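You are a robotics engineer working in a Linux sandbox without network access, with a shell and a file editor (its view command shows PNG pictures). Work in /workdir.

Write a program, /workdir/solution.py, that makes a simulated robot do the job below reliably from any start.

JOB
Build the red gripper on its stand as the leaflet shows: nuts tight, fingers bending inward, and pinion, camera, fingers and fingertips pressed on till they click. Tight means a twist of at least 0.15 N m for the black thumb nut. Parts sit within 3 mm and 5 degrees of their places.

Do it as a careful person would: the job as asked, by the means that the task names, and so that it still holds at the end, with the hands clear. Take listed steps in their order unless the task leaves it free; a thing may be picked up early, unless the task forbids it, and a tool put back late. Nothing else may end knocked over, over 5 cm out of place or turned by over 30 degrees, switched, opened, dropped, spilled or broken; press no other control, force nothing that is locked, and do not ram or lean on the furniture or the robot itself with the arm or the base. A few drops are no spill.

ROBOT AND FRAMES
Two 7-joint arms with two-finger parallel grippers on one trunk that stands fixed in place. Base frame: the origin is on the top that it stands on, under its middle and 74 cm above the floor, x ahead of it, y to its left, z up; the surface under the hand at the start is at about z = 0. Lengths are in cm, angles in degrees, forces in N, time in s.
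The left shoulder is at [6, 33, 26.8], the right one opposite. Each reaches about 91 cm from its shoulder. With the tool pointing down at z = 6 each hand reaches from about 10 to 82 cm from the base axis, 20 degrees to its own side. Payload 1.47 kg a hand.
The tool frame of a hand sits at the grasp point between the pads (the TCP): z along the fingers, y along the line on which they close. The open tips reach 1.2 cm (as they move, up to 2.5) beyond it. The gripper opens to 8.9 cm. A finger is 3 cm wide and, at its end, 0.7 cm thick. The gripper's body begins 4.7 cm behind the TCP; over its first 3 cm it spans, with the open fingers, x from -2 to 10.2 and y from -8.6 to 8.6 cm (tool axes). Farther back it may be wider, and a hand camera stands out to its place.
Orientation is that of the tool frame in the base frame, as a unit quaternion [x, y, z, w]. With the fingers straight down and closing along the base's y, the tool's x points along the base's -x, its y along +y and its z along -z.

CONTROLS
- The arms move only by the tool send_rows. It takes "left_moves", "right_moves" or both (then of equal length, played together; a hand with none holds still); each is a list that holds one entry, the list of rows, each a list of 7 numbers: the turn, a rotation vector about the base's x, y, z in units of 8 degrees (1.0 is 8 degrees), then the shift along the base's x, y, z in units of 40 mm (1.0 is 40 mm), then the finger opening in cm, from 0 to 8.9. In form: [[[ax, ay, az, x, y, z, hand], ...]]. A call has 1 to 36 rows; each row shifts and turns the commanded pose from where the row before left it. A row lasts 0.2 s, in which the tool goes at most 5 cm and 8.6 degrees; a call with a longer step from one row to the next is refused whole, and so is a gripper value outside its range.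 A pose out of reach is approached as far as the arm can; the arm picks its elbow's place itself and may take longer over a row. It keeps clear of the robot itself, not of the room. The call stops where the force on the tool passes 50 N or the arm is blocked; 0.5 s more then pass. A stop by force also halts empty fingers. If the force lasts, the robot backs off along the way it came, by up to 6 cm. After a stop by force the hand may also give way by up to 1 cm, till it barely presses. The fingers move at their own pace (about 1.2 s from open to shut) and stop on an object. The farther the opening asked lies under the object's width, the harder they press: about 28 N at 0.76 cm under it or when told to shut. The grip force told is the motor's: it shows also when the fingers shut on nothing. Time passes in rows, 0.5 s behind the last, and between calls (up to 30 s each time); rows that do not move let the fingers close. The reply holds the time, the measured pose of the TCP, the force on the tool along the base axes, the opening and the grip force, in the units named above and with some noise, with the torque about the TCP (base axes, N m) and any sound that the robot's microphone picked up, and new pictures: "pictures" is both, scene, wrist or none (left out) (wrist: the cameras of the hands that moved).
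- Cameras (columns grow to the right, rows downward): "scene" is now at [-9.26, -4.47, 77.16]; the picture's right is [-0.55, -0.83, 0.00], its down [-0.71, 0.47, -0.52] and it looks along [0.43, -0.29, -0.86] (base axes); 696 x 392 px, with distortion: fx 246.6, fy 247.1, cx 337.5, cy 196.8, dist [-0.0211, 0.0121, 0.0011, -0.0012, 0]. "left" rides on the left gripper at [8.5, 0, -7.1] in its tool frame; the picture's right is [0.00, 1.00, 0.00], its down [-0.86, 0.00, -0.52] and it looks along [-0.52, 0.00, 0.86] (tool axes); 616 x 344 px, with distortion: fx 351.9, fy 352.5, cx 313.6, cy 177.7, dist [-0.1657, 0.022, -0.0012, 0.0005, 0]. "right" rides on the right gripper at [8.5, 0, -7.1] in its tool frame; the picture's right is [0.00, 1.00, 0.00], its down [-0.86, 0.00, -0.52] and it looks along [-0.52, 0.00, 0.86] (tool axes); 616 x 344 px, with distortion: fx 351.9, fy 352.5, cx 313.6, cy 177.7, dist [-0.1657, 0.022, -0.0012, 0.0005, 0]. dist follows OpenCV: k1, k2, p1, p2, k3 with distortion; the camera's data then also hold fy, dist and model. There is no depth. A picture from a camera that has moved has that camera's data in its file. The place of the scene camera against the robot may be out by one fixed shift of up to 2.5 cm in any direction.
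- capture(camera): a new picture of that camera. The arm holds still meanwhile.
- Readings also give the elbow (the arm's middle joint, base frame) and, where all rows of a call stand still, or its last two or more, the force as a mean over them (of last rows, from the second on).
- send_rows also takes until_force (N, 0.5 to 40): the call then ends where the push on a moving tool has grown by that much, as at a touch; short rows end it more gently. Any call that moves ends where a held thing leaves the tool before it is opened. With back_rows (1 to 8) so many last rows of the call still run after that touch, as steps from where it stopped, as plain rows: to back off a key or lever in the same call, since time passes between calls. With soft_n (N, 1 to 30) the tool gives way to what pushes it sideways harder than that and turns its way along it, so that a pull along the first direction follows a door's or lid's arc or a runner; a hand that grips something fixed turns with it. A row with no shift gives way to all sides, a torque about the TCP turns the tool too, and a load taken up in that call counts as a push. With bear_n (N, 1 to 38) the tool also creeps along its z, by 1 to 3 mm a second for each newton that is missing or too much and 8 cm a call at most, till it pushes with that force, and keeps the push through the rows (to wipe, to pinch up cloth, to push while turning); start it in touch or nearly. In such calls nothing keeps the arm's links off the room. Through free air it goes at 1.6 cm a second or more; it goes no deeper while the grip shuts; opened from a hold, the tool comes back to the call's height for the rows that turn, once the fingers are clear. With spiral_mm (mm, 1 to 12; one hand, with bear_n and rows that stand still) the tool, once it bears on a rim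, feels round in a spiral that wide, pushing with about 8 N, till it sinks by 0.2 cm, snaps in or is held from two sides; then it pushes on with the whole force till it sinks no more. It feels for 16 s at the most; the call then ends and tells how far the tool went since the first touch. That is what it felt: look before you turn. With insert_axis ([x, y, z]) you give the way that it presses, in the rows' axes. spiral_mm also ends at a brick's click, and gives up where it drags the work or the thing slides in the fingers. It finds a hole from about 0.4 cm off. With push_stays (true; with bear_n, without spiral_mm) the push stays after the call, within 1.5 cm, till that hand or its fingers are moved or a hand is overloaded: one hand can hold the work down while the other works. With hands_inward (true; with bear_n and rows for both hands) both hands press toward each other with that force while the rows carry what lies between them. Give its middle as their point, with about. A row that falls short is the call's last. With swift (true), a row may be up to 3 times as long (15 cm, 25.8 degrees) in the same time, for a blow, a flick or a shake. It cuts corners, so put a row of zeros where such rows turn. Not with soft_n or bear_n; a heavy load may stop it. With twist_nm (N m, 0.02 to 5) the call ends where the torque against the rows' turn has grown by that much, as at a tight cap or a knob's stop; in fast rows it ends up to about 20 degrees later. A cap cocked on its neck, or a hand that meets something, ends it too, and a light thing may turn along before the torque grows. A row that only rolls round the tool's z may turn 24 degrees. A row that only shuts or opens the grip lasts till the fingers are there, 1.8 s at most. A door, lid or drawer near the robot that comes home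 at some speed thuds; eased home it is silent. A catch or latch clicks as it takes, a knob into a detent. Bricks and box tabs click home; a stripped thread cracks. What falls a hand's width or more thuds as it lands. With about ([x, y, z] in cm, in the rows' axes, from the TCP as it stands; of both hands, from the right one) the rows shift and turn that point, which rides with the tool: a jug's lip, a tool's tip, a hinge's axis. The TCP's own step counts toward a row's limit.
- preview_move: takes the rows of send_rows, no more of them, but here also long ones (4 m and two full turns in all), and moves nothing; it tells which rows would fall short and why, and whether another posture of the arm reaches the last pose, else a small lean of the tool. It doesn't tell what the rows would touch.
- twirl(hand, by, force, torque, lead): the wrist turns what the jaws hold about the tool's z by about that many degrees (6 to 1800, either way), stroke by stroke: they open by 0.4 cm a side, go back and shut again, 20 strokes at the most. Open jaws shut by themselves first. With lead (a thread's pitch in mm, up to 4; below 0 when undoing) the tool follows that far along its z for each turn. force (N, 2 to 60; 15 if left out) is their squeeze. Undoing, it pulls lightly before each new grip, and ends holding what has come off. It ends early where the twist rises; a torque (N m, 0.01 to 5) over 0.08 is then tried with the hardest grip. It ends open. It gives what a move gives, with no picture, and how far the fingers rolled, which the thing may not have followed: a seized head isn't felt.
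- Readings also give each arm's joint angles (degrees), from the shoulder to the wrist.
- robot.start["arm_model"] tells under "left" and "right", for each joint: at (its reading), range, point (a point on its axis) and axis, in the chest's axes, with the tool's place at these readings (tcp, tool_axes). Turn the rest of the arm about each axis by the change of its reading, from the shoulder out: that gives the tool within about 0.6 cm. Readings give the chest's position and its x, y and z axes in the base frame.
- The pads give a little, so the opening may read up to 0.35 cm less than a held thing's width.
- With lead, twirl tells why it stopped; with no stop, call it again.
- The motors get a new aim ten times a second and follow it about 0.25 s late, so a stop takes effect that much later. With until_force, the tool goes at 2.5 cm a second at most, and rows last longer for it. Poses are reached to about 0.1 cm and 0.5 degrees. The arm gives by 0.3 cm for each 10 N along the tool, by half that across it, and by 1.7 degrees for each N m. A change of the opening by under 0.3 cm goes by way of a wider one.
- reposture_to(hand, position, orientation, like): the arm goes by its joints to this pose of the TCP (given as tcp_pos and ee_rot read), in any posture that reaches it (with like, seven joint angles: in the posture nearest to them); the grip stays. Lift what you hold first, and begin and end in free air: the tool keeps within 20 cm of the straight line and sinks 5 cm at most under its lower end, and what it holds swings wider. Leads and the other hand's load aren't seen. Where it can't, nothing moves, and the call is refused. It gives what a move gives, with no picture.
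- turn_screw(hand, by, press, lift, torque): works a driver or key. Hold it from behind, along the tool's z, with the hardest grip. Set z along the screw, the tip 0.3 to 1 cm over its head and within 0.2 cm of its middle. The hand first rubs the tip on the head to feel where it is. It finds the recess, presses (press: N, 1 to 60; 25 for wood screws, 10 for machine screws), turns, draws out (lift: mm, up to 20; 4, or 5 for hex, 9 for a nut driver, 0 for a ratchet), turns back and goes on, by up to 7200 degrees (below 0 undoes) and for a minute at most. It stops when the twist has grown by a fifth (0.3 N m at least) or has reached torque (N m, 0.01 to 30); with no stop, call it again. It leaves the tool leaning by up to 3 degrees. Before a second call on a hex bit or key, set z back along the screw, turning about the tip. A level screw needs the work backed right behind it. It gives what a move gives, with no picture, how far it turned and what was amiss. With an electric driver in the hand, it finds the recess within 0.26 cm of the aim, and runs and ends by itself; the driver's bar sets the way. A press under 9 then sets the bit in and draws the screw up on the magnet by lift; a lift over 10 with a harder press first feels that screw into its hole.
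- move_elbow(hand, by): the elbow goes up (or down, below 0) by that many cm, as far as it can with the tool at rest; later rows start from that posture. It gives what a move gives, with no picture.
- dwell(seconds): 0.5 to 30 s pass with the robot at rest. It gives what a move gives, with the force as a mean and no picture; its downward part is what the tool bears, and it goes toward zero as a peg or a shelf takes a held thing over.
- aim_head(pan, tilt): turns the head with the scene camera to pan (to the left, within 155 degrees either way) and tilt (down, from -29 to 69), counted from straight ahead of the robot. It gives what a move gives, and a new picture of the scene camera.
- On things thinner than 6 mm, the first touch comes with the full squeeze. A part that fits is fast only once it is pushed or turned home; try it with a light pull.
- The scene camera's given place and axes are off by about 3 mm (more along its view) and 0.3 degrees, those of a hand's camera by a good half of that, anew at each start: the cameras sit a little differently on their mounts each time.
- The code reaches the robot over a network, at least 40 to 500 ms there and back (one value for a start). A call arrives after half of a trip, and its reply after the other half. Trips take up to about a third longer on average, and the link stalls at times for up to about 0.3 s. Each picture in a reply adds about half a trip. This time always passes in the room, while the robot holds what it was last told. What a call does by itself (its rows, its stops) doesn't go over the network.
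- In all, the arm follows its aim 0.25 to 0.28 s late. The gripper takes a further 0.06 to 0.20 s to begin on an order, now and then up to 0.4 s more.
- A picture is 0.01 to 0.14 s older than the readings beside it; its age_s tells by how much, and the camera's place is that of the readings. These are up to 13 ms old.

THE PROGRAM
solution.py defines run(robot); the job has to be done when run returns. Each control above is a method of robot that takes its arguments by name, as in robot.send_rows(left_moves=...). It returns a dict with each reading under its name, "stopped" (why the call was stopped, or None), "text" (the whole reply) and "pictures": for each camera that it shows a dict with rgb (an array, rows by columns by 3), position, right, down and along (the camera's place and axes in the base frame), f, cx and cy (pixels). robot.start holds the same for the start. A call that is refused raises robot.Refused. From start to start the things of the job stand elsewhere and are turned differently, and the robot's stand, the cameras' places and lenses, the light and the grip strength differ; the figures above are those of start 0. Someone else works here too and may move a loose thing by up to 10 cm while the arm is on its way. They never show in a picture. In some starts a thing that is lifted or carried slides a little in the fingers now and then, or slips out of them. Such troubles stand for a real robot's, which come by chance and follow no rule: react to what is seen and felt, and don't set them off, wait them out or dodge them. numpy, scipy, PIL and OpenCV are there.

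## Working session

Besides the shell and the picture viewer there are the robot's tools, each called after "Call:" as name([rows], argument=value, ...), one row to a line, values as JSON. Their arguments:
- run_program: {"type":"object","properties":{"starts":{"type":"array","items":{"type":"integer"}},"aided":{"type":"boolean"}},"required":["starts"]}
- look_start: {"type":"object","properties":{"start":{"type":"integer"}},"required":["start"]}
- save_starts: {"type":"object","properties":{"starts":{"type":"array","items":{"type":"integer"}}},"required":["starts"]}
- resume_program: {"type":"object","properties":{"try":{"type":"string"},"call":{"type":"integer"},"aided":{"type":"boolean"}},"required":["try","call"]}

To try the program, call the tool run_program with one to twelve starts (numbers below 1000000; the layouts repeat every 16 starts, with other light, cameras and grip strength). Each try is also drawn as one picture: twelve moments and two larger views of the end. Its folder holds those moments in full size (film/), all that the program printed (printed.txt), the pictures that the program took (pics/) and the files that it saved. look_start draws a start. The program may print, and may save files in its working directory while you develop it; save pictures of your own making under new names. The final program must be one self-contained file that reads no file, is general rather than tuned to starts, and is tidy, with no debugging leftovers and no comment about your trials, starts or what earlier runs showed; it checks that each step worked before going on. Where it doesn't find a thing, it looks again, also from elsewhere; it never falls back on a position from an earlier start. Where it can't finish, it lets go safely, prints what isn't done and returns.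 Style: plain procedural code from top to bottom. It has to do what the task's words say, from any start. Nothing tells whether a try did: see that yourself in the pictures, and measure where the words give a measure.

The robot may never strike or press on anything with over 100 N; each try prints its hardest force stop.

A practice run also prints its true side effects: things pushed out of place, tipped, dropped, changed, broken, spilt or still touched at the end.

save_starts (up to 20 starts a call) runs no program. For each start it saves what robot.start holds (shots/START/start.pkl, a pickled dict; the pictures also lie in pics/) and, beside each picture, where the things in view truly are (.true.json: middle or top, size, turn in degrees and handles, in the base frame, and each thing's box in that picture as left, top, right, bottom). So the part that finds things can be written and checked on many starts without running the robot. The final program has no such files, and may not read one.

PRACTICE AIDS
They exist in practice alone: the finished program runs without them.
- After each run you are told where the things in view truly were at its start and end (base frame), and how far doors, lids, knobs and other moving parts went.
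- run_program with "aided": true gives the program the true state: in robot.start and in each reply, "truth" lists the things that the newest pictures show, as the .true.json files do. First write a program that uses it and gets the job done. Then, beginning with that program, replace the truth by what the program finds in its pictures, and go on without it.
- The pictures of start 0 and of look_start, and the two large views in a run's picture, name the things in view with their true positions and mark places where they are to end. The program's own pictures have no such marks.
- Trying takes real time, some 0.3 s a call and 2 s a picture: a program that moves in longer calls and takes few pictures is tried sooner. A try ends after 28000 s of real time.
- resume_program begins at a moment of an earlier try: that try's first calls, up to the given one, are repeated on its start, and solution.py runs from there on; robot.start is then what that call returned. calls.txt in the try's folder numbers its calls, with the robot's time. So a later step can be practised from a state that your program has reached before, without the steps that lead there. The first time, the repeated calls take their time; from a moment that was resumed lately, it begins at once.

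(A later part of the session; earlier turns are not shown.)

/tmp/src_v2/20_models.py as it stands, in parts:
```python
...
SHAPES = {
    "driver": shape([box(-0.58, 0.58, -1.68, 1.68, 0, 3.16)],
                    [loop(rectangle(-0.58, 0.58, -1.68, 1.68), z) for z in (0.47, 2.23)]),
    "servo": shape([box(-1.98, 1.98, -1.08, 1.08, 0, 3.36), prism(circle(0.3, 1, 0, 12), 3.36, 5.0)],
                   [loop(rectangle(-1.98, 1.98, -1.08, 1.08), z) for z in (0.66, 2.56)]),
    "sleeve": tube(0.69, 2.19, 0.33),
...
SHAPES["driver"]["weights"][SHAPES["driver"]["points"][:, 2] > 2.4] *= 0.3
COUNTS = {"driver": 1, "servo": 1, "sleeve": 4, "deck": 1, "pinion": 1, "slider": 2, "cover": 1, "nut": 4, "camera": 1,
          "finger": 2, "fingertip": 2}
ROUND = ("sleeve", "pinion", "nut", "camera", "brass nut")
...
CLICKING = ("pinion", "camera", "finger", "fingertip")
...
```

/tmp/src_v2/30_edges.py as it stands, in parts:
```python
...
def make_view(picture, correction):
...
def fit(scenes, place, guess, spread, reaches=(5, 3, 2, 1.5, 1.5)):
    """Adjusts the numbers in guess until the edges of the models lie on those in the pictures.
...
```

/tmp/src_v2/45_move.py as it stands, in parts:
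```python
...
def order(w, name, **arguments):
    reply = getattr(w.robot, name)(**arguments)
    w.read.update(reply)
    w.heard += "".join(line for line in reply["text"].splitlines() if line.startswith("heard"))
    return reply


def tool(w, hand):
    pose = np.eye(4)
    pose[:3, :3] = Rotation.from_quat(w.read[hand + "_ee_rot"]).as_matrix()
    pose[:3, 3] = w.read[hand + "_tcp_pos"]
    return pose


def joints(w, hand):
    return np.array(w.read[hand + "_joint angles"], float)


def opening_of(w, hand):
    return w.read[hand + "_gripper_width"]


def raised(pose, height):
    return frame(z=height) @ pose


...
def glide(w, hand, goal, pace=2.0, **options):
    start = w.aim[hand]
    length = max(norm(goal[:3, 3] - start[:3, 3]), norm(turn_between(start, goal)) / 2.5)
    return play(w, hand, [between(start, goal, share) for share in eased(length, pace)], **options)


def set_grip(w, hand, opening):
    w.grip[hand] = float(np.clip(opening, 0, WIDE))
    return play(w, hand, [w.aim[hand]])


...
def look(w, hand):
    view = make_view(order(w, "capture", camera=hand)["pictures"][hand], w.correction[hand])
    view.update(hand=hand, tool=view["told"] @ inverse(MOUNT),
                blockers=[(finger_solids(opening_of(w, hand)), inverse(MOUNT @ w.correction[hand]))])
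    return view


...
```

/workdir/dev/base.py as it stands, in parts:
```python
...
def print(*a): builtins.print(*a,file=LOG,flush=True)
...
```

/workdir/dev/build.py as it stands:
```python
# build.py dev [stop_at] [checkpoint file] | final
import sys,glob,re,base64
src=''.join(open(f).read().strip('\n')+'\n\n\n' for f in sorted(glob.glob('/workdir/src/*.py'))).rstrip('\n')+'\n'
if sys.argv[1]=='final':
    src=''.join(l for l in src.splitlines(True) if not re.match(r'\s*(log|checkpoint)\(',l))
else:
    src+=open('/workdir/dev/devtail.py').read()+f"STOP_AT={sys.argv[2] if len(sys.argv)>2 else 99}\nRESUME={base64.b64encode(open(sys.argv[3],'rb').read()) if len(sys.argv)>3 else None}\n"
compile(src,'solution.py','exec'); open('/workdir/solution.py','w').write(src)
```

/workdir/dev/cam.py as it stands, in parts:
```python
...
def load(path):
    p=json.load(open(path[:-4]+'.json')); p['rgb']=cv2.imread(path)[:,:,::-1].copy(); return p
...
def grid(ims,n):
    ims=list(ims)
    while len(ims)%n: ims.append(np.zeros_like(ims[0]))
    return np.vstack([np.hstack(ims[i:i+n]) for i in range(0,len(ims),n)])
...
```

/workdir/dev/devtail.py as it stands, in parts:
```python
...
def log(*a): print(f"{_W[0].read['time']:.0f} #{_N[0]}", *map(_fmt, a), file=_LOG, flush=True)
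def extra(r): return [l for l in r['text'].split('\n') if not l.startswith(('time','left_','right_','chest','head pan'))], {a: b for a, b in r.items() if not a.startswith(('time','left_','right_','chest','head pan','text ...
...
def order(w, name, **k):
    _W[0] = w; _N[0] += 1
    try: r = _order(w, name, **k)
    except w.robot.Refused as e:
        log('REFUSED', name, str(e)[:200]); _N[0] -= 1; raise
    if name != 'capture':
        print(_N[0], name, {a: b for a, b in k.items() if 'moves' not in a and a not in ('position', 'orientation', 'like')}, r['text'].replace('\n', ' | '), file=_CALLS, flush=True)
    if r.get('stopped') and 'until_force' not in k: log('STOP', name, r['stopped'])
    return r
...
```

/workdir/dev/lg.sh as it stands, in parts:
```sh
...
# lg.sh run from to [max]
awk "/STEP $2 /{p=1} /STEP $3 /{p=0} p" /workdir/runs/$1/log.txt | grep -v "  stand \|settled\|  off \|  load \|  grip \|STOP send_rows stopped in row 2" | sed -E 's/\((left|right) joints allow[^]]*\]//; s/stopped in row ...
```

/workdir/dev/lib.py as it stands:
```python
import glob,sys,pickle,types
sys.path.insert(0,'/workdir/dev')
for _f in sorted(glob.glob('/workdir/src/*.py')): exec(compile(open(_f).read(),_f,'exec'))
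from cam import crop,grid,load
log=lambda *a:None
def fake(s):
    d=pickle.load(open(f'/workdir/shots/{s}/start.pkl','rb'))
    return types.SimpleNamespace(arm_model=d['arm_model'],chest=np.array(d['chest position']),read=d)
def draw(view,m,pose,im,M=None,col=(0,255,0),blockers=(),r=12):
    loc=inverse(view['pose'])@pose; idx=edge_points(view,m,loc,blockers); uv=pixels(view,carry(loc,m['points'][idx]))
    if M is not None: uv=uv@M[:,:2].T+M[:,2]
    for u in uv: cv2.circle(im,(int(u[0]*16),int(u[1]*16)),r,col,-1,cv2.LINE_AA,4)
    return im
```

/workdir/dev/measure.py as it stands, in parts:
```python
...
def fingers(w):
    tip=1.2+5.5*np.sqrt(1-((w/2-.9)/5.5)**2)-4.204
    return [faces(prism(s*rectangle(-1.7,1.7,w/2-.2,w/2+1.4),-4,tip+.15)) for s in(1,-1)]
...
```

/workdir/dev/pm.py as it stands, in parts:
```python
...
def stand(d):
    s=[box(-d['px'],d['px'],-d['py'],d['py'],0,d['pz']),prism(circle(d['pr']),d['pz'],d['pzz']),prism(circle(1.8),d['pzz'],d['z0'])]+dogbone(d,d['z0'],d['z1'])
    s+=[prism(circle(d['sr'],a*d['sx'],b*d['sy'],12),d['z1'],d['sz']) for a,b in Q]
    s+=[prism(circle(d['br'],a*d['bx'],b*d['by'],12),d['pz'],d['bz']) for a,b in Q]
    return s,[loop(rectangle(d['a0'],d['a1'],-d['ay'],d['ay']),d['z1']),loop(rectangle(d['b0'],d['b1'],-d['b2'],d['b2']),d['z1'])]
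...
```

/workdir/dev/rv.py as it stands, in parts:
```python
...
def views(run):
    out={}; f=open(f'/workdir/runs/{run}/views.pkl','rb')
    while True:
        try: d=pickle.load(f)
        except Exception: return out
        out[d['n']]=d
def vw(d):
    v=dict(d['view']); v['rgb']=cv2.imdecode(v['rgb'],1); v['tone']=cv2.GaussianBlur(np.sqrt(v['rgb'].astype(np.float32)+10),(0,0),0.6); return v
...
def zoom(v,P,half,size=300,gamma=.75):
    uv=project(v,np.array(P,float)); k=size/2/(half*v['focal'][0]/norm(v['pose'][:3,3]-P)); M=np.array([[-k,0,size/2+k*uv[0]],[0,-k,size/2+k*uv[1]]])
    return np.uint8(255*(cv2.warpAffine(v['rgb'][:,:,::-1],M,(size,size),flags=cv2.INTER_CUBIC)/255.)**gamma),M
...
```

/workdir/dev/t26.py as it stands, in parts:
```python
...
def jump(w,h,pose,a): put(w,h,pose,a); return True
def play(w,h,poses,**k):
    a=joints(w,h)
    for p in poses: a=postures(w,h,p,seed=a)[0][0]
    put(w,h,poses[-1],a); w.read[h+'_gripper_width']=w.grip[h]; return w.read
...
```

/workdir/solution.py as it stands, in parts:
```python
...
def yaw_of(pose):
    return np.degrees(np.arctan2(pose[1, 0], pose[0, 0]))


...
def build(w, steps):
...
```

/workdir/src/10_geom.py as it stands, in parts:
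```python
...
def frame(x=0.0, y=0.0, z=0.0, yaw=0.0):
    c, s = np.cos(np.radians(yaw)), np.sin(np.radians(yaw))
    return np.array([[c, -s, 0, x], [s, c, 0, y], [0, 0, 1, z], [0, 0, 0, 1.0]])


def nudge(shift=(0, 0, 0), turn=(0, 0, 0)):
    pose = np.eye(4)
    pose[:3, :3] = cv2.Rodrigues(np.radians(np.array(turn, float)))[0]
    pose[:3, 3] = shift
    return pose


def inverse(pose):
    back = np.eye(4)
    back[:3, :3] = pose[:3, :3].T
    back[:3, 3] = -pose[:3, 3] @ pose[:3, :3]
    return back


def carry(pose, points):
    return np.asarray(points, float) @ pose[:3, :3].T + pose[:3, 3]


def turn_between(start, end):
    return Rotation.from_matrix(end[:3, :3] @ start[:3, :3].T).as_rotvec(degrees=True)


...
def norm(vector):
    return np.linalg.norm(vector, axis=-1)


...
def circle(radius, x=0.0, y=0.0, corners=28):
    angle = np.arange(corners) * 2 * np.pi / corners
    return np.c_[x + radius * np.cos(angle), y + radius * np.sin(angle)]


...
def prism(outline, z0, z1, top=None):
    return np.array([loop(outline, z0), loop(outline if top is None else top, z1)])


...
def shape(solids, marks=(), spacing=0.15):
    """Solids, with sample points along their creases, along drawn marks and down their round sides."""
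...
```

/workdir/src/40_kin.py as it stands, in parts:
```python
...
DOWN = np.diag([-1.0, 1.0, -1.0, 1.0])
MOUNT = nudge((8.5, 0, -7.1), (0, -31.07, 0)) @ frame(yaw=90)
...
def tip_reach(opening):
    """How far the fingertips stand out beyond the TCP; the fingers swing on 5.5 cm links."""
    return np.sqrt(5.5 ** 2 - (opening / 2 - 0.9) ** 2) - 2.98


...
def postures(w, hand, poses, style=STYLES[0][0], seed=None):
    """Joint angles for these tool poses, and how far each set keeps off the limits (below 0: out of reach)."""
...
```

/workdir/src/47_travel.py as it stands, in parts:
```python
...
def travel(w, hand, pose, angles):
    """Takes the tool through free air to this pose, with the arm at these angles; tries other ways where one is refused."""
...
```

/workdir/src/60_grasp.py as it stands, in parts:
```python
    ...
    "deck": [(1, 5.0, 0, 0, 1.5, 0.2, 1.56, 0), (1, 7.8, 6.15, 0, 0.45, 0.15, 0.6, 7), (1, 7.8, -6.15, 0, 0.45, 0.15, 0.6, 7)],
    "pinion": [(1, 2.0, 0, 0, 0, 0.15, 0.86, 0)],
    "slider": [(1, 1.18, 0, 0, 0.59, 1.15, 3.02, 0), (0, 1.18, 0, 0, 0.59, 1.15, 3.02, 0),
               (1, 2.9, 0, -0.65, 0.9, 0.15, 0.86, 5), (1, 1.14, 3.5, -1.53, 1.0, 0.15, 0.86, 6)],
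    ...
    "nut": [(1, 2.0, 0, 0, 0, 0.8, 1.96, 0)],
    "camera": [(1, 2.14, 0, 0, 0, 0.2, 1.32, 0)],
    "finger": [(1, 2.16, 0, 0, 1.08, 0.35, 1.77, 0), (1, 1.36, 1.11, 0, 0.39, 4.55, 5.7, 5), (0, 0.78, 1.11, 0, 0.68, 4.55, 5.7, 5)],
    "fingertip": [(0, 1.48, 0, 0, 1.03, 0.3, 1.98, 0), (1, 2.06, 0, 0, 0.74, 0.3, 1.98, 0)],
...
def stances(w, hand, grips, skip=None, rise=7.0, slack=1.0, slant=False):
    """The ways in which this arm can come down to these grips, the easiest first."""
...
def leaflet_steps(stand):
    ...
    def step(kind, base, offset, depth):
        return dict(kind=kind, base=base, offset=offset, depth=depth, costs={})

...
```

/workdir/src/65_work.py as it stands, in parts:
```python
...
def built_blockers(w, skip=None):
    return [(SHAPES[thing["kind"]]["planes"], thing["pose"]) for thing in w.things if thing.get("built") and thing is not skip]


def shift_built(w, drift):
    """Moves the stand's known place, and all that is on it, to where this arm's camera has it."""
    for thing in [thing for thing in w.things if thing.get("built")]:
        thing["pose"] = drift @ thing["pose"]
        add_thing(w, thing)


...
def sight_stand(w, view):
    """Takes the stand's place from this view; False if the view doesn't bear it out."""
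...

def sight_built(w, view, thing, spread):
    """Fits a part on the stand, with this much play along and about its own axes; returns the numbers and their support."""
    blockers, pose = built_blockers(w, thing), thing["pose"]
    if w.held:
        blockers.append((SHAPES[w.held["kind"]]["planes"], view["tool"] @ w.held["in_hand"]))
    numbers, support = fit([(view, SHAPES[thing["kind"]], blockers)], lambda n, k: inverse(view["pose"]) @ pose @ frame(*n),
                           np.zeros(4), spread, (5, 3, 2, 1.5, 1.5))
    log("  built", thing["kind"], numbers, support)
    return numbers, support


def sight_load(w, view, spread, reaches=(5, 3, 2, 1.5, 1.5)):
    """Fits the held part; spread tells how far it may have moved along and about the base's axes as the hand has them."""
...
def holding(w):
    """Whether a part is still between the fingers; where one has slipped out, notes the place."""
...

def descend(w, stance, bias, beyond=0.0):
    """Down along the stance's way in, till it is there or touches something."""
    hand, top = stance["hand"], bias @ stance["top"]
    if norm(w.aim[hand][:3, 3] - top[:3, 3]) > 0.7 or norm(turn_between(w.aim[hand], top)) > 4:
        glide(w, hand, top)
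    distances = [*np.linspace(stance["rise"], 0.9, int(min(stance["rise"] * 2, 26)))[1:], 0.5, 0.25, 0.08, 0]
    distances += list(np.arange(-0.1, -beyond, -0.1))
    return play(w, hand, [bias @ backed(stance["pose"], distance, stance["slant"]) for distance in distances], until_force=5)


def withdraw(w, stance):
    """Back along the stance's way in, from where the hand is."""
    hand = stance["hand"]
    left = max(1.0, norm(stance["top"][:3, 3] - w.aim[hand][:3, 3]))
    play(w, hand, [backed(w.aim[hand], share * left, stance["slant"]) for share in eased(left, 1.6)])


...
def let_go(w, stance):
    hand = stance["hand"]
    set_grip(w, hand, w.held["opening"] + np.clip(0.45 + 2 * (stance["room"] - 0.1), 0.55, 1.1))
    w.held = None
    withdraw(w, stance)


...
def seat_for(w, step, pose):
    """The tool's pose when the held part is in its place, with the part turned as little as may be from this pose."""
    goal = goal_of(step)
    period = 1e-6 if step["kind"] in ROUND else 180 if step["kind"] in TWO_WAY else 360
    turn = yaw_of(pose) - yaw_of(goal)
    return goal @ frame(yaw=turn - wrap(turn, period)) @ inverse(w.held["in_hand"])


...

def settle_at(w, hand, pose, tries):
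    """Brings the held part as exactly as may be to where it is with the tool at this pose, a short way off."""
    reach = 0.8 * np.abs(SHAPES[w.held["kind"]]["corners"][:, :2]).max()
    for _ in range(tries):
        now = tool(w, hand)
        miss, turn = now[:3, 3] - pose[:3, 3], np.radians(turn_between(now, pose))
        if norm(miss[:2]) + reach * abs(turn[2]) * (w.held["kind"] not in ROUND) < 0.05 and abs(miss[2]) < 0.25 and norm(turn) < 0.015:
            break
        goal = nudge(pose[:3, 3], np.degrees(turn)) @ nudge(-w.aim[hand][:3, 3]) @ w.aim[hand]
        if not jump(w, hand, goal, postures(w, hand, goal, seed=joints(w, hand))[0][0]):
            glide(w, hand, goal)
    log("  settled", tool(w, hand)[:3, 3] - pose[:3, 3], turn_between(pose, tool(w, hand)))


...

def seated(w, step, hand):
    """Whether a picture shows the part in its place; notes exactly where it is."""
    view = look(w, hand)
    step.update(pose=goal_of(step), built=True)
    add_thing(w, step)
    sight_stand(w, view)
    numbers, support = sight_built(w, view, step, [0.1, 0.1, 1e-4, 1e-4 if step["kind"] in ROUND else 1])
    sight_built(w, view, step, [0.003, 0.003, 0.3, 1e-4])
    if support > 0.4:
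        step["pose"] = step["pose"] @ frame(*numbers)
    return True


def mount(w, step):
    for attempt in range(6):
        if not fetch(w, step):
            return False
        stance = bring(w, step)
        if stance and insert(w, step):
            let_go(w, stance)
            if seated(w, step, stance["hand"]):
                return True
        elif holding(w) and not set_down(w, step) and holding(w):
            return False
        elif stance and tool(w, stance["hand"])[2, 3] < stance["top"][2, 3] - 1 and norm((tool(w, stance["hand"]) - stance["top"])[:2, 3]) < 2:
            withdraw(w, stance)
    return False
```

```bash
cd /workdir && cp -r src /tmp/src_v3 && python3 - <<'E'
import re
p='src/65_work.py'; s=open(p).read()
s=s.replace('''    for thing in [thing for thing in w.things if thing.get("built")]:
        thing["pose"] = drift @ thing["pose"]
''','''    drift = nudge(drift[:3, 3], turn_between(np.eye(4), drift))
    for thing in [thing for thing in w.things if thing.get("built")]:
        thing["pose"] = drift @ thing["pose"]
''')
s=s.replace('''def descend(w, stance, bias, beyond=0.0):''','''def descend(w, stance, bias, beyond=0.0, force=5):''')
s=s.replace('''for distance in distances], until_force=5)''','''for distance in distances], until_force=force)''')
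a=s.index('def settle_at'); b=s.index('def seated')
s=s[:a]+'''def sight_seat(w, step, first):
    """The tool's pose with the held part in its place, from one picture of both; None if the part has slid or slipped out."""
    if not holding(w):
        return None
    hand, base = w.held["hand"], step["base"]
    view = look(w, hand)
    sight_stand(w, view)
    if base is not w.stand and first:
        numbers, support = sight_built(w, view, base, [0.08, 0.08, 1e-4, 0.3 * (base["kind"] != "servo") + 1e-4], GUIDES.get(base["kind"]))
        if support > 0.35:
            base["pose"] = base["pose"] @ frame(*numbers)
    numbers, support = sight_load(w, view, [0.3, 1e-3, 1e-3, 1e-3, 1e-3, 1e-3], (9, 6, 4, 3, 2, 1.5, 1.5))[1:]
    if abs(numbers[0]) > 0.22 + 0.1 * step["slides"]:
        log("SLID")
        step["slides"] += 1
        return None
    return seat_for(w, step, view["tool"] @ w.held["in_hand"]) @ inverse(view["tool"]) @ tool(w, hand)


def line_up(w, step):
    """Sets the held part just over its place, coming from above as it will go on; returns the tool's pose for that place."""
    seat = sight_seat(w, step, True)
    if seat is None:
        return None
    hand, kind = w.held["hand"], w.held["kind"]
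    height, reach = step["depth"] + 0.25, 0.8 * np.abs(SHAPES[kind]["corners"][:, :2]).max() * (kind not in ROUND)
    goal = raised(seat, height + 0.6)
    if not jump(w, hand, goal, postures(w, hand, goal, seed=joints(w, hand))[0][0]):
        glide(w, hand, goal)
    goal = raised(goal, -0.6)
    for _ in range(5):
        play(w, hand, [raised(goal, above) for above in (0.6, 0.45, 0.3, 0.15, 0)], until_force=4)
        seat = sight_seat(w, step, False)
        if seat is None:
            return None
        miss, turn = raised(seat, height)[:3, 3] - tool(w, hand)[:3, 3], turn_between(tool(w, hand), seat)
        log("  miss", miss, turn, bool(w.read["stopped"]))
        if w.read["stopped"] or norm(miss[:2]) + reach * abs(np.radians(turn[2])) < 0.035 + 0.005 * reach:
            break
        goal = nudge(goal[:3, 3] + miss, (0, 0, turn[2])) @ nudge(-goal[:3, 3]) @ goal
    return seat


def sink(w, step, seat, lowest, force):
    """Straight down, slowly where the part meets the rim and the bottom, unless the push grows by force first."""
    hand = w.held["hand"]
    heights = [tool(w, hand)[2, 3] - seat[2, 3]]
    while heights[-1] > lowest and len(heights) < 36:
        heights.append(heights[-1] - (0.4 if 0.9 < heights[-1] < step["depth"] - 0.3 else 0.1 if force > 2 else 0.05))
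    if heights[1:]:
        play(w, hand, [raised(w.aim[hand], height - heights[0]) for height in heights[1:]], until_force=force)
    log("  sink", force, tool(w, hand)[:3, 3] - seat[:3, 3], w.read[hand + "_wrist_force"], w.read[hand + "_torque"], bool(w.read["stopped"]), w.heard)
    return tool(w, hand)[2, 3] - seat[2, 3]


def insert(w, step):
    """Lines the held part up and lowers it into its place. False if it has slid or slipped out, or won't go in."""
    hand, depth, kind = w.held["hand"], step["depth"], step["kind"]
    allowed = 0.8 if kind == "nut" else 0.55 * depth if kind in CLICKING else 0.35
    for attempt in range(4 if kind == "slider" else 2):
        seat = line_up(w, step)
        if seat is None:
            return False
        w.heard, gentle = "", kind == "slider" and attempt < 3
        left = sink(w, step, seat, -0.3, 2 if gentle else 4)
        if holding(w) and left > allowed and not gentle and "snap" not in w.heard:
            reply = play(w, hand, [w.aim[hand]] * 2, bear_n=10, spiral_mm=3, insert_axis=[0, 0, -1])
            left = tool(w, hand)[2, 3] - seat[2, 3]
            log("  spiral", tool(w, hand)[:3, 3] - seat[:3, 3], w.heard, extra(reply)[0])
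        if holding(w) and left <= allowed and kind in CLICKING and "snap" not in w.heard:
            left = sink(w, step, seat, -0.8, 12)
        if not holding(w) or left <= allowed or "snap" in w.heard:
            return holding(w)
        glide(w, hand, raised(w.aim[hand], depth + 2.5 - left), 1.0)
    return False


def screw_on(w, hand):
    """Turns the nut till it is tight."""
    for _ in range(6):
        reply = order(w, "twirl", hand=hand, by=1800, force=15, torque=0.22, lead=0.8)
        log("  twirl", tool(w, hand)[:3, 3], extra(reply))
        w.aim[hand], w.grip[hand] = tool(w, hand), opening_of(w, hand)
        if reply["stopped"]:
            return "torque" in reply["stopped"]
    return False


def press_home(w, step, hand):
    """Presses on the top of a mounted part with the shut fingers."""
    corners = SHAPES[step["kind"]]["corners"]
    top = carry(step["pose"], corners[corners[:, 2] > corners[:, 2].max() - 0.01].mean(0))
    grips = [dict(pose=frame(*top, yaw) @ DOWN @ nudge(turn=(0, lean, 0)) @ frame(1.4 * np.sign(lean), 0, -tip_reach(0)),
                  width=0, cost=abs(lean) / 5) for yaw in range(0, 360, 30) for lean in (0, 15, -15)]
    for stance in stances(w, hand, grips, step, rise=4, slack=0)[:3]:
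        set_grip(w, hand, 0)
        if travel(w, hand, stance["top"], stance["top_angles"]):
            descend(w, stance, np.eye(4), 0.85, 20)
            log("  pressed", tool(w, hand)[:3, 3] - stance["pose"][:3, 3], bool(w.read["stopped"]), w.heard)
            withdraw(w, stance)
            return


'''+s[b:]
s=s.replace('''def sight_built(w, view, thing, spread):''','''def sight_built(w, view, thing, spread, model=None):''')
s=s.replace('''fit([(view, SHAPES[thing["kind"]], blockers)], lambda n, k: inverse(view["pose"]) @ pose @ frame(*n),''','''fit([(view, model or SHAPES[thing["kind"]], blockers)], lambda n, k: inverse(view["pose"]) @ pose @ frame(*n),''')
s=s.replace('''        if stance and insert(w, step):
            let_go(w, stance)
            if seated(w, step, stance["hand"]):
                return True
''','''        if stance and insert(w, step):
            tight = step["kind"] != "nut" or screw_on(w, stance["hand"])
            log("  tight", tight)
            let_go(w, stance)
            if seated(w, step, stance["hand"]):
                if step["kind"] in CLICKING and "snap" not in w.heard:
                    press_home(w, step, stance["hand"])
                    seated(w, step, stance["hand"])
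                return True
''')
open(p,'w').write(s)
p='src/20_models.py'; s=open(p).read()
s=s.replace('''COUNTS = {''','''# What shows of a built part where the next one goes onto it, if that is but a little of it.
GUIDES = {"servo": shape([prism(circle(0.3, 1, 0, 20), 3.36, 4.6), prism(circle(0.3, 1, 0, 20), 4.6, 5.0, circle(0.21, 1, 0, 20))], spacing=0.05)}
COUNTS = {''')
open(p,'w').write(s)
p='src/60_grasp.py'; s=open(p).read()
s=s.replace('depth=depth, costs={})','depth=depth, costs={}, slides=0)')
s=s.replace('"pinion": [(1, 2.0, 0, 0, 0, 0.15, 0.86, 0)]','"pinion": [(1, 2.0, 0, 0, 0, 0.28, 0.86, 0)]')
s=s.replace('(0, 1.18, 0, 0, 0.59, 1.15, 3.02, 0),','(0, 1.18, 0, 0, 0.59, 1.15, 3.02, 3),')
s=s.replace('"camera": [(1, 2.14, 0, 0, 0, 0.2, 1.32, 0)]','"camera": [(1, 2.14, 0, 0, 0, 0.4, 1.32, 0)]')
s=s.replace('"finger": [(1, 2.16, 0, 0, 1.08, 0.35, 1.77, 0)','"finger": [(1, 2.16, 0, 0, 1.08, 0.45, 1.77, 0)')
open(p,'w').write(s)
E
cat > /tmp/o.py <<'E'
exec(open('/workdir/dev/rv.py').read())
def add_thing(w,t): pass
ims=[]
for r,ns in (('016_start1',(209,217,249)),('016_start2',(191,232)),('016_start7',(199,)),('016_start10',(195,)),('016_start12',(182,)),('016_start13',(191,))):
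    V=views(r)
    for n in ns:
        d=V[n]; v=vw(d); th=[(k,p,b) for k,p,b in d['things'] if b]
        w=SimpleNamespace(things=[dict(kind=k,pose=p,built=True) for k,p,b in th],held=d['held']); w.stand=[t for t in w.things if t['kind']=='stand'][0]
        sight_stand(w,v); base=[t for t in w.things if t['kind']=='servo'][0]
        out=[]
        for z0,z1,rt in ((4.6,5.0,0.21),(4.8,5.0,0.21),(4.85,5.0,0.23)):
            G=shape([prism(circle(0.3, 1, 0, 20), 3.36, z0), prism(circle(0.3, 1, 0, 20), z0, z1, circle(rt, 1, 0, 20))], spacing=0.05)
            n_,s=sight_built(w,v,base,[0.08,0.08,1e-4,1e-4],G); out+=[n_[:2],round(s,2)]
        print(r,n,*out,carry(inverse(w.stand['pose']),base['pose'][:3,3])[:2],'view dir',(inverse(w.stand['pose'])@v['pose'])[:2,3].round(0))
        G=GUIDES['servo']; n_,s=sight_built(w,v,base,[0.08,0.08,1e-4,1e-4],G); P=base['pose']@frame(*n_)
        im,M=zoom(v,carry(P,[1,0,4.7]),0.9,300,.65); im2=im.copy(); draw(v,G,P,im2,M,(0,255,0),built_blockers(w,base),r=12); ims+=[im,im2]
cv2.imwrite('/workdir/v/a.png',grid(ims,6))
E
python3 /tmp/o.py
```

```text
016_start1 209 [ 0.003 -0.046] 0.65 [ 0.005 -0.027] 0.53 [0.003 0.006] 0.46 [-1.005  0.031] view dir [-0.  9.]
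016_start1 217 [ 0.017 -0.011] 0.54 [ 0.022 -0.01 ] 0.42 [0.02  0.032] 0.42 [-1.005  0.031] view dir [-0.  9.]
016_start1 249 [-0.058 -0.049] 0.68 [-0.058 -0.036] 0.6 [-0.061 -0.004] 0.53 [-0.983  0.046] view dir [-0.  8.]
016_start2 191 [ 0.048 -0.02 ] 0.78 [0.048 0.042] 0.56 [0.049 0.019] 0.5 [-1.057  0.058] view dir [-0.  9.]
016_start2 232 [-0.007 -0.005] 0.73 [-0.013  0.02 ] 0.57 [-0.017  0.015] 0.53 [-1.041  0.088] view dir [-0.  9.]
016_start7 199 [0.012 0.033] 0.74 [0.008 0.03 ] 0.53 [0.006 0.039] 0.48 [-0.946  0.001] view dir [-0.  9.]
016_start10 195 [-0.044  0.067] 0.82 [-0.043  0.064] 0.64 [-0.043  0.09 ] 0.6 [-0.998 -0.031] view dir [0. 8.]
016_start12 182 [ 0.028 -0.016] 0.66 [0.038 0.029] 0.53 [0.031 0.08 ] 0.5 [-0.97   0.077] view dir [ 0. 10.]
016_start13 191 [0.007 0.115] 0.73 [0.008 0.127] 0.59 [-0.086 -0.001] 0.4 [-0.971 -0.02 ] view dir [ 0. 10.]
```

View /workdir/v/a.png

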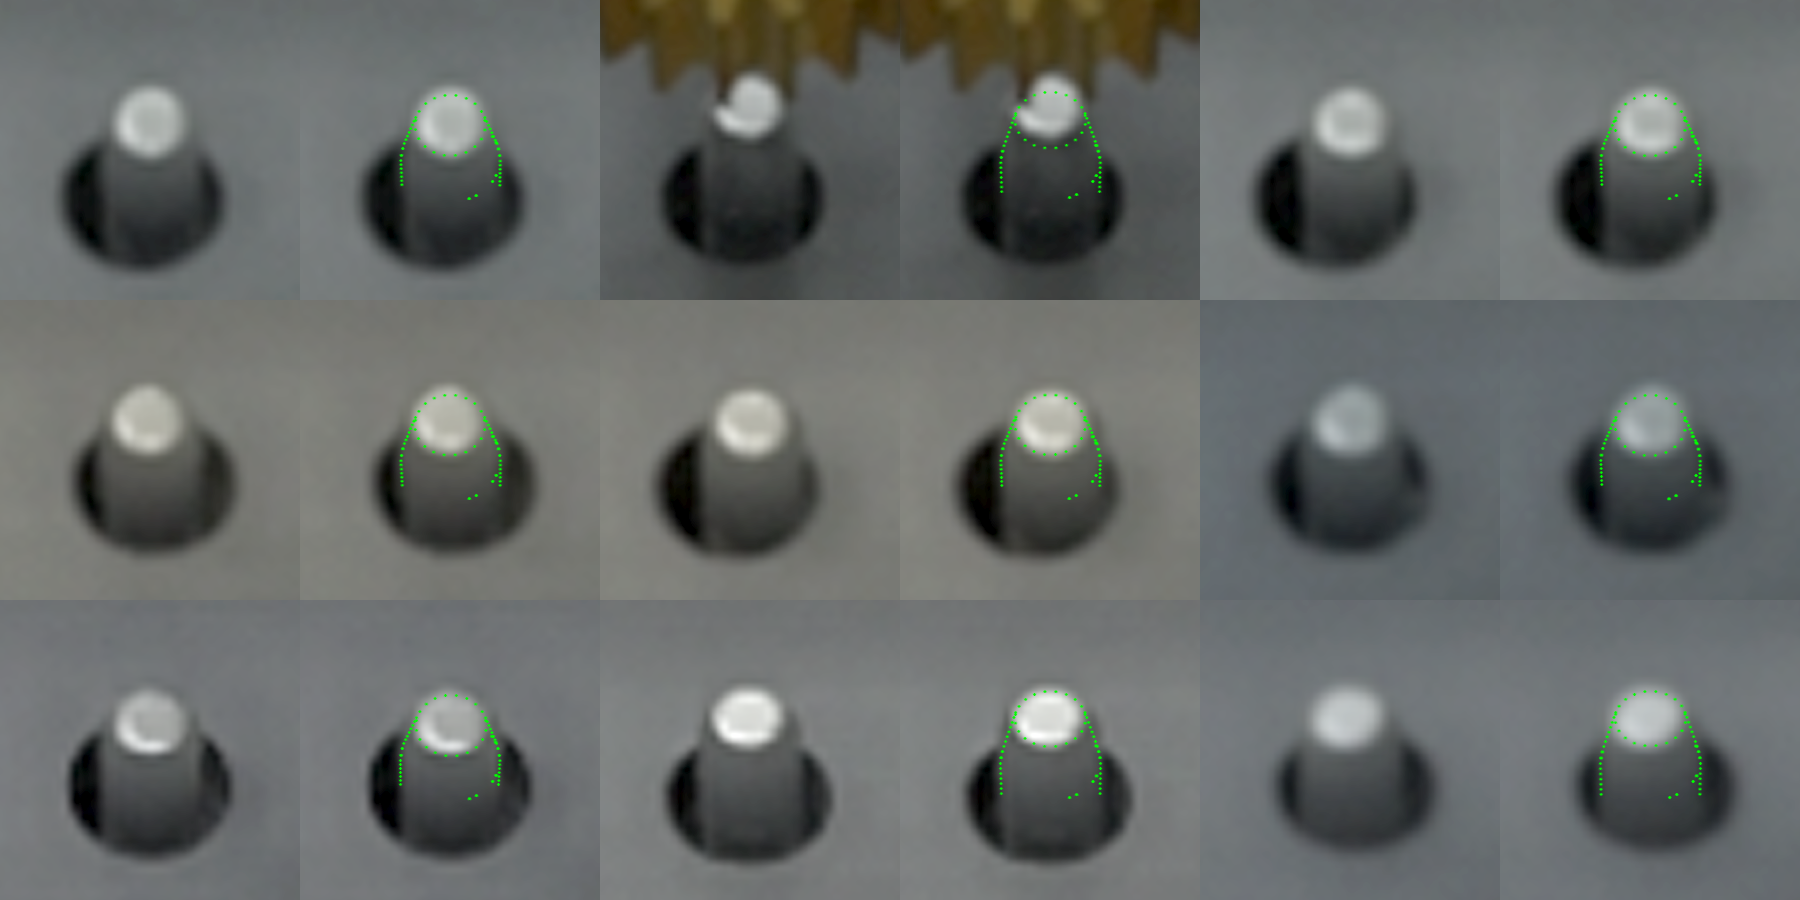

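```bash
cd /workdir && python3 - <<'E'
p='src/20_models.py'; s=open(p).read()
s=s.replace('''shape([prism(circle(0.3, 1, 0, 20), 3.36, 4.6), prism(circle(0.3, 1, 0, 20), 4.6, 5.0, circle(0.21, 1, 0, 20))], spacing=0.05)}''','''shape([prism(circle(0.31, 1, 0, 20), 4.0, 4.9, circle(0.22, 1, 0, 20))], spacing=0.05)}''')
open(p,'w').write(s)
p='dev/devtail.py'; s=open(p).read()
s=s.replace("_W[0] = w\n            build(w, steps)","_W[0] = w\n            for s in steps: s.setdefault('slides', 0); s['costs'] = {}\n            build(w, steps)")
open(p,'w').write(s)
E
sed -i 's/for z0,z1,rt in .*/for z0,z1,rt in ((4.6,4.9,0.22),):/; s/^        G=GUIDES\[.servo.\]; n_,s=sight_built(w,v,base,\[0.08,0.08,1e-4,1e-4\],G);/        G=GUIDES["servo"]; n_,s=sight_built(w,v,base,[0.08,0.08,1e-4,1e-4],G); print("    ",n_[:2],s);/' /tmp/o.py; python3 /tmp/o.py | cut -c1-100
cat > dev/x5.py <<'E'
_insert=insert; _done=[]
def insert(w, step):
    if step['kind']=='slider' and not _done:
        _done.append(1); base=step['offset'].copy(); hand=w.held['hand']
        for dy in (0.10,0.15,0.21,0.05,0.0,-0.04,-0.08,-0.12):
            step['offset']=base@frame(0,dy); step['slides']=5
            seat=line_up(w,step); w.heard=''
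            left=sink(w,step,seat,0.55,2)
            v=look(w,hand); sight_stand(w,v)
            log('PROBE',dy,'left',left,'part in deck',(inverse(step['base']['pose'])@v['tool']@w.held['in_hand'])[:3,3],yaw_of(inverse(step['base']['pose'])@v['tool']@w.held['in_hand']))
            glide(w,hand,raised(w.aim[hand],3.5-left),1.0)
        step['offset']=base
    return _insert(w,step)
E
ls runs/016_start7/cp7*; python3 dev/build.py dev 12 runs/016_start7/cp7_*.pkl && cat dev/x5.py >> solution.py
```

```text
016_start1 209 [0.004 0.04 ] 0.54 [-1.005  0.031] view dir [-0.  9.]
     [ 0.025 -0.111] 0.6758117994706992
016_start1 217 [ 0.017 -0.006] 0.52 [-1.005  0.031] view dir [-0.  9.]
     [ 0.005 -0.162] 0.45853961534177323
016_start1 249 [-0.04   0.061] 0.58 [-0.983  0.046] view dir [-0.  8.]
     [-0.023 -0.102] 0.7002468541677369
016_start2 191 [ 0.047 -0.007] 0.66 [-1.057  0.058] view dir [-0.  9.]
     [ 0.049 -0.104] 0.6584186256065084
016_start2 232 [-0.011 -0.061] 0.62 [-1.041  0.088] view dir [-0.  9.]
     [ 0.014 -0.073] 0.716361839561296
016_start7 199 [0.015 0.076] 0.64 [-0.946  0.001] view dir [-0.  9.]
     [ 0.017 -0.044] 0.7990252204632928
016_start10 195 [-0.045  0.1  ] 0.68 [-0.998 -0.031] view dir [0. 8.]
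     [-0.064 -0.008] 0.730399462318344
016_start12 182 [ 0.017 -0.088] 0.59 [-0.97   0.077] view dir [ 0. 10.]
     [ 0.01  -0.089] 0.5628401515668535
016_start13 191 [-0.001  0.03 ] 0.57 [-0.971 -0.02 ] view dir [ 0. 10.]
     [0.007 0.033] 0.6803105770600312
runs/016_start7/cp7_187.pkl
```

Call:
resume_program(try="016_start7", call=187)

```text
start 7: the program ran to its end; ended at 835 s after 229 calls; force stops 0; side effects: none; picture: runs/017_start7/film.png
truly, at the start (base frame, cm): servo motor middle [17.8, 19.5, 2.5], turned 63.0 degrees; motor driver middle [31.2, 46.5, 1.6], turned -32.0 degrees; spacer sleeve middle [65.3, 22.7, 1.1], turned 146.0 degrees; spacer sleeve middle [20.7, 25.4, 1.1], turned -84.0 degrees; spacer sleeve middle [26.0, 29.5, 1.1], turned -98.0 degrees; spacer sleeve middle [42.1, 23.6, 1.1], turned 162.0 degrees; guide deck middle [51.9, 21.3, 0.8], turned -129.0 degrees; slotted cover middle [9.0, -16.6, 0.7], turned 50.0 degrees; toothed slider middle [39.7, 33.9, 1.6], turned -65.0 degrees; toothed slider middle [26.4, -18.6, 1.6], turned -42.0 degrees; black thumb nut middle [33.5, 1.4, 1.0], turned -169.0 degrees; black thumb nut middle [13.4, 10.5, 1.0], turned -27.0 degrees; black thumb nut middle [19.6, -12.3, 1.0], turned -39.0 degrees; black thumb nut middle [36.7, 10.4, 1.0], turned -127.0 degrees; brass pinion middle [43.6, 37.9, 0.5], turned -98.0 degrees; gripper finger middle [17.3, 7.1, 2.9], turned -117.0 degrees
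truly, at the end (base frame, cm): motor driver middle [26.7, 13.6, 4.0], turned -135.0 degrees; spacer sleeve middle [27.0, 9.4, 4.9], turned 75.0 degrees; spacer sleeve middle [35.8, 18.2, 4.9], turned -168.0 degrees; guide deck middle [29.2, 16.1, 6.8], turned -135.0 degrees; slotted cover middle [29.2, 16.0, 8.3], turned 45.0 degrees; toothed slider middle [28.7, 14.7, 8.2], turned 45.0 degrees; toothed slider middle [29.6, 17.4, 8.1], turned -135.0 degrees; black thumb nut middle [33.5, 1.4, 1.0], turned -169.0 degrees; black thumb nut middle [13.4, 10.5, 1.0], turned -27.0 degrees; black thumb nut middle [19.6, -12.3, 1.0], turned -39.0 degrees; black thumb nut middle [35.8, 18.2, 9.4], turned -116.0 degrees; gripper finger middle [17.3, 7.1, 2.9], turned -117.0 degrees; rubber fingertip middle [26.4, 23.6, 1.0], turned -167.0 degrees; gripper finger middle [24.1, 3.4, 2.9], turned 140.0 degrees; rubber fingertip middle [29.1, 5.3, 1.0], turned 130.0 degrees; palm camera middle [36.0, 56.6, 0.8], turned -143.0 degrees
```

```bash
cd /workdir; grep -v "  stand \|STOP send\|  load " runs/017_start7/log.txt | sed -E 's/ +/ /g; s/\{.stopped.*//' | cut -c1-150
```

```text
364 #187 === STEP 7 pinion cpu 0.798
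364 #187 fetch pinion left [43.798 38.112] 0.000 1.249 (0 0 0 0 0) [ -8 7 0 147 0 25 12] True 6.610 2.500
369 #190 seen (([43.649 37.913] 0.927 0.649 0.250))
374 #192 down False [-0.079 0.087 -0.059]
376 #193 grip 1.980 27.900 (0.900 0.700 1.200)
378 #195 bring [29.365 15.94 14.983] [ 36 -22 0 163 0 39 -9] 2.795 0.429
381 #198 built servo [ 0.02 -0.04 0. -0. ] 0.801
384 #201 miss [ 0.034 0.018 -0.079] [ 0.021 -0.161 -0. ] False
386 #203 miss [-0.057 -0.03 0.056] [ 0.027 -0.149 -0. ] False
388 #205 miss [ 0.063 -0.003 -0.03 ] [ 0.045 -0.153 -0. ] False
390 #207 miss [-0.055 -0.009 0.087] [ 0.03 -0.177 -0. ] False
392 #209 miss [-0.028 -0.019 -0.045] [ 0.024 -0.205 -0. ] False
396 #210 sink 4 [0.018 0.019 0.045] (0.200 0.400 0.100) (0.070 -0.020 0.020) True heard: snap
396 #210 tight True
398 #213 built pinion [ 0.021 -0.009 -0. 0. ] 0.478
398 #213 built pinion [ 0. -0. -0.056 0. ] 0.546
398 #213 === STEP 8 slider cpu 2.228
398 #213 fetch slider left [ 25.068 -16.605] 0.000 1.200 (0 180 0 0 0) [ 69 28 0 114 0 38 26] True 6.537 4.000
401 #215 seen (([ 25.194 -16.525] 0.927 0.703 0.000))
406 #216 down False [-0.064 -0.065 0.089]
407 #217 grip 1.220 28.200 (0.000 0.000 0.300)
410 #219 bring [31.654 18.444 15.998] [ 30 -23 0 161 0 41 -105] 2.541 0.573
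413 #221 built deck [-0.063 -0.038 0. 0.145] 0.780
416 #224 miss [ 0.004 -0.015 -0.057] [-0.24 0.089 0.127] False
420 #225 sink 2 [-0.084 -0.005 0.517] (0.000 0.200 0.200) (0.000 0.020 0.010) False 
420 #226 PROBE 0.100 left 0.517 part in deck [-3.435 0.032 1.092] -0.114
422 #228 built deck [ 0. 0.009 0. -0.007] 0.715
425 #231 miss [-0.001 0.026 -0.011] [-0.233 0.105 0.142] False
427 #232 sink 2 [0.031 0.044 0.971] (-0.400 0.200 1.100) (-0.020 -0.010 -0.030) True 
427 #233 PROBE 0.150 left 0.971 part in deck [-3.596 0.153 1.56 ] -0.144
429 #235 built deck [ 0.003 -0.002 0. -0.035] 0.770
432 #238 miss [ 0.037 -0.013 -0.056] [-0.239 0.118 0.094] False
435 #239 sink 2 [-0.017 0.003 0.976] (-1.300 -0.900 0.600) (0.010 0.040 -0.040) True 
435 #240 PROBE 0.210 left 0.976 part in deck [-3.475 0.213 1.58 ] -0.093
437 #242 built deck [-0.005 -0.001 0. -0.004] 0.775
440 #245 miss [ 0.046 0.006 -0.064] [-0.242 0.093 0.103] False
444 #246 sink 2 [ 0.014 -0.076 0.454] (0.100 0.100 -0.600) (0.020 0.020 0.030) False 
444 #247 PROBE 0.050 left 0.454 part in deck [-3.493 0.08 1.021] -0.093
446 #249 built deck [-0.002 -0. 0. -0.015] 0.762
449 #252 miss [0.041 0.002 0.026] [-0.234 0.116 0.101] False
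452 #253 sink 2 [-0.061 -0.122 0.584] (0.700 1.500 -1.100) (-0.020 -0.040 -0.010) False 
452 #254 PROBE 0.000 left 0.584 part in deck [-3.405 0.036 1.182] -0.082
454 #256 built deck [-0. -0.014 0. 0.029] 0.745
457 #259 miss [0.044 0.005 0.02 ] [-0.233 0.093 0.121] False
461 #260 sink 2 [-0.064 0.025 0.52 ] (0.500 -0.600 -0.300) (-0.010 0.000 0.000) False 
461 #261 PROBE -0.040 left 0.520 part in deck [-3.475 -0.094 1.126] -0.117
463 #263 built deck [ 0.004 -0.021 0. -0.072] 0.741
466 #266 miss [ 0.006 -0.005 0.048] [-0.241 0.086 0.05 ] False
470 #267 sink 2 [0.014 0.035 0.512] (1.300 -0.100 0.300) (-0.010 -0.010 -0.010) False 
470 #268 PROBE -0.080 left 0.512 part in deck [-3.521 -0.101 1.13 ] -0.055
472 #270 built deck [-0.042 -0.009 0. -0.041] 0.748
474 #273 miss [ 0.043 -0.089 -0.036] [-0.252 0.079 0.019] False
476 #275 miss [0.015 0.055 0.024] [-0.239 0.106 0.024] False
478 #277 miss [-0.045 0.091 0.071] [-0.247 0.106 0.023] False
480 #279 miss [ 0.071 -0.03 -0.041] [-0.253 0.073 0.01 ] False
482 #281 miss [-0.037 -0.006 0.014] [-0.259 0.093 0.005] False
486 #282 sink 2 [0.047 0.026 0.666] (1.000 -0.300 -0.500) (-0.050 0.010 0.000) True 
486 #283 PROBE -0.120 left 0.666 part in deck [-3.571 -0.097 1.225] -0.012
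488 #285 built deck [-0.005 -0.003 0. -0.018] 0.783
491 #288 miss [ 0.086 -0.028 -0.029] [-0.252 0.089 0.004] False
493 #290 miss [-0.069 0.033 0.01 ] [-0.237 0.086 -0.015] False
495 #292 miss [0.067 0.002 0.024] [-0.251 0.084 -0.005] False
497 #294 miss [-0.069 0.018 0.002] [-0.252 0.11 -0.01 ] False
499 #296 miss [-0.022 -0.013 -0.016] [-0.237 0.094 -0.016] False
505 #297 sink 2 [ 0.012 -0.007 0.026] (0.400 0.200 0.400) (0.010 0.020 0.000) True 
505 #297 tight True
508 #300 built slider [ 0.033 0.006 0. -0.156] 0.677
508 #300 built slider [ 0. -0. -0.036 -0. ] 0.647
508 #300 === STEP 9 slider cpu 5.940
508 #300 fetch slider left [39.356 36.231] 0.000 1.114 (0 180 0 0 0) [ -6 -1 0 157 0 25 -71] True 5.589 4.000
512 #303 seen (([39.418 36.297] 0.869 0.720 0.000))
516 #304 down False [-0.078 -0.007 -0.081]
518 #305 grip 1.230 28.000 (0.100 -0.600 0.800)
520 #307 bring [26.817 13.705 15.843] [ 43 -25 0 164 0 41 87] 3.254 0.374
525 #310 built deck [ 0.051 0.008 0. -0.051] 0.782
528 #313 miss [-0.008 -0.046 0.005] [-0.021 -0.006 0.139] False
530 #315 miss [ 0.011 -0.004 0.044] [-0.002 0.01 0.127] False
533 #316 sink 2 [ 0.059 -0.056 0.996] (0.100 0.400 1.400) (0.030 0.000 0.010) True 
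535 #318 built deck [-0.007 -0.001 0. 0.035] 0.779
538 #321 miss [ 0.009 0.022 -0.026] [0.007 0.049 0.145] False
540 #322 sink 2 [ 0.011 -0.012 0.966] (-0.200 0.600 0.400) (0.020 -0.020 0.000) True 
542 #324 built deck [-0. -0.001 0. 0.017] 0.787
545 #327 miss [ 0.036 -0.038 0.016] [-0.011 0.01 0.167] False
547 #329 miss [-0.007 -0.12 -0.061] [-0.049 -0.042 -0.344] False
549 #331 miss [-0.019 0.078 0.03 ] [-0.052 -0.048 0.154] False
551 #333 miss [-0.022 0.069 -0.045] [-0.075 -0.047 0.162] False
553 #335 miss [-0.019 -0.056 0.124] [-0.061 -0.032 0.148] False
555 #336 sink 2 [-0.081 0.016 0.976] (-0.500 -0.300 0.800) (0.020 -0.010 0.000) True 
557 #338 built deck [0.002 0. 0. 0.015] 0.790
560 #341 miss [-0.032 -0.052 -0.011] [-0.069 -0.048 0.17 ] False
562 #343 miss [0.024 0.008 0.024] [-0.073 -0.022 -0.267] False
564 #344 sink 4 [-0.024 -0.088 0.966] (0.400 -0.200 0.500) (-0.020 0.000 0.010) True 
581 #345 spiral [0.126 0.182 0.656] (left joints allow a turn about the tool's z of: [310.0, -130.0] the left tool went since the first touch: [0.04, 
583 #346 set down slider [45.35 25.75 0. ] 0.000 [ 10 9 0 144 0 28 100] -3.845 -18.511
595 #351 fetch slider left [45.35 25.75] 0.000 1.300 (0 180 0 0 0) [ 10 9 0 144 0 28 100] True 5.082 4.000
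598 #354 seen (([45.34 25.757] 0.898 0.700 0.000))
603 #355 down False [-0.11 0.043 0.019]
604 #356 grip 1.180 28.100 (-0.300 -0.400 0.100)
607 #358 bring [26.742 13.687 15.975] [ 43 -25 0 164 0 42 88] 2.837 0.486
610 #361 built deck [0.02 0.05 0. 0.093] 0.778
612 #364 miss [-0.08 -0.005 0.07 ] [-0.243 0.084 0.028] False
614 #366 miss [ 0.03 0.002 -0.096] [-0.218 0.128 0.01 ] False
621 #367 sink 2 [ 0.05 -0.072 0.026] (-0.100 0.300 0.200) (-0.050 -0.020 -0.010) True 
621 #367 tight True
624 #370 built slider [-0.02 -0.02 0. 0.057] 0.723
624 #370 built slider [ 0. -0.002 0.051 -0. ] 0.706
624 #370 === STEP 10 cover cpu 9.533
624 #370 fetch cover left [ 8.928 -16.616] 0.000 1.249 (0 0 0 0 0) [ 87 24 0 122 0 33 136] True 10.736 3.579
630 #373 seen (([ 9.042 -16.617] 0.907 0.840 0.000))
635 #374 down False [-0.152 -0.073 -0.062]
636 #375 grip 4.980 27.800 (-0.100 -0.300 -0.400)
639 #377 bring [29.213 16.023 14.671] [ 36 -24 0 163 0 41 81] 2.768 0.440
644 #382 miss [-0.007 0.11 -0.049] [ 0.134 0.002 -0.278] False
646 #384 miss [-0.026 -0.178 0.097] [0.15 0.008 0.248] False
648 #386 miss [0.086 0.01 0.005] [ 0.153 -0.003 0.295] False
650 #388 miss [-0.046 0.024 -0.042] [ 0.153 -0.003 -0.301] False
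652 #390 miss [0.01 0.039 0.039] [ 0.141 -0.002 -0.345] False
655 #391 sink 4 [-0.02 -0.109 0.801] (0.100 -0.400 0.900) (0.090 -0.010 0.030) True 
658 #392 spiral [ 0.01 -0.069 0.071] (left joints allow a turn about the tool's z of: [300.0, -140.0] the left tool went since the first touch: [-0.02
658 #392 tight True
661 #395 built cover [ 0.057 0.058 0. -0.004] 0.667
661 #395 built cover [0. 0.002 0.116 0. ] 0.466
661 #395 === STEP 11 nut cpu 11.788
661 #395 fetch nut left [36.696 10.403] 0.000 1.209 (0 0 0 0 0) [ 36 6 0 147 0 26 7] True 4.061 1.786
667 #399 seen (([36.733 10.463] 0.753 0.776 0.000))
672 #400 down False [-0.083 -0.063 -0.109]
673 #401 grip 2.020 28.300 (-1.100 0.900 0.000)
676 #403 bring [35.936 18.293 15.489] [ 26 -16 0 153 0 43 41] 1.300 0.887
682 #409 miss [ 0.018 -0.019 0.086] [-0.067 0.091 0. ] False
684 #410 sink 4 [-0.088 -0.041 0.514] (-0.400 0.000 0.000) (0.030 -0.010 0.000) True 
747 #411 twirl [35.75 18.22 11.84] ((fingers rolled: 1140.0 strokes: 7) 
807 #412 twirl [35.76 18.21 11.63] ((fingers rolled: 900.0 strokes: 6) 
832 #413 STOP twirl the twist at the wrist rose to the torque asked for
832 #413 twirl [35.74 18.24 11.56] ((fingers rolled: 110.0 strokes: 3 stopped: the twist at the wrist rose to the torque asked for) 
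832 #413 tight True
835 #416 built nut [-0.029 0.023 0. -0. ] 0.674
835 #416 built nut [-0. 0.001 0.053 0. ] 0.587
835 #416 === STEP 12 nut cpu 13.658
835 #416 END
```

```bash
cd /workdir && ls runs/016_start7/pics | head -5; cat > /tmp/o.py <<'E'
exec(open('/workdir/dev/rv.py').read())
import re,json
for r in ('016_start7','016_start13','016_start2'):
    V=views(r); R={}
    for l in open(f'runs/{r}/texts.txt'):
        n=int(l.split()[0]); d={}
        for h in ('left','right'):
            P=np.eye(4); P[:3,3]=eval(re.search(h+r'_tcp_pos: (\[.*?\])',l)[1]); P[:3,:3]=Rotation.from_quat(eval(re.search(h+r'_ee_rot: (\[.*?\])',l)[1])).as_matrix(); d[h]=P
        R[n]=(d,l.split()[1])
    st=pickle.load(open(f'shots/{r.split("start")[1]}/start.pkl','rb')) if os.path.exists(f'shots/{r.split("start")[1]}/start.pkl') else None
    for h in ('left','right'):
        for kind in ('reposture_to','send_rows'):
            E_=[(inverse(R[n-1][0][h])@d['view']['tool']) for n,d in V.items() if d['view']['hand']==h and n-1 in R and R[n-1][1]==kind]
            if len(E_)>3:
                X=np.array([np.r_[e[:3,3],turn_between(np.eye(4),e)] for e in E_]); print(r,h,kind,len(X),'tool-frame mean',X.mean(0),'sd',X.std(0))
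        if st:
            w=SimpleNamespace(read=st); e=inverse(tool(w,h))@make_view(st['pictures'][h],np.eye(4))['told']@inverse(MOUNT); print('   start',e[:3,3],turn_between(np.eye(4),e))
E
python3 /tmp/o.py; ls shots | head -20
```

```text
000_left.json
000_left.png
000_right.json
000_right.png
000_scene.json
0
1
10
11
12
13
14
15
2
3
4
5
6
7
8
9Traceback (most recent call last):
  File "/tmp/o.py", line 10, in <module>
    st=pickle.load(open(f'shots/{r.split("start")[1]}/start.pkl','rb')) if os.path.exists(f'shots/{r.split("start")[1]}/start.pkl') else None
                                                                           ^^
NameError: name 'os' is not defined. Did you forget to import 'os'?
```

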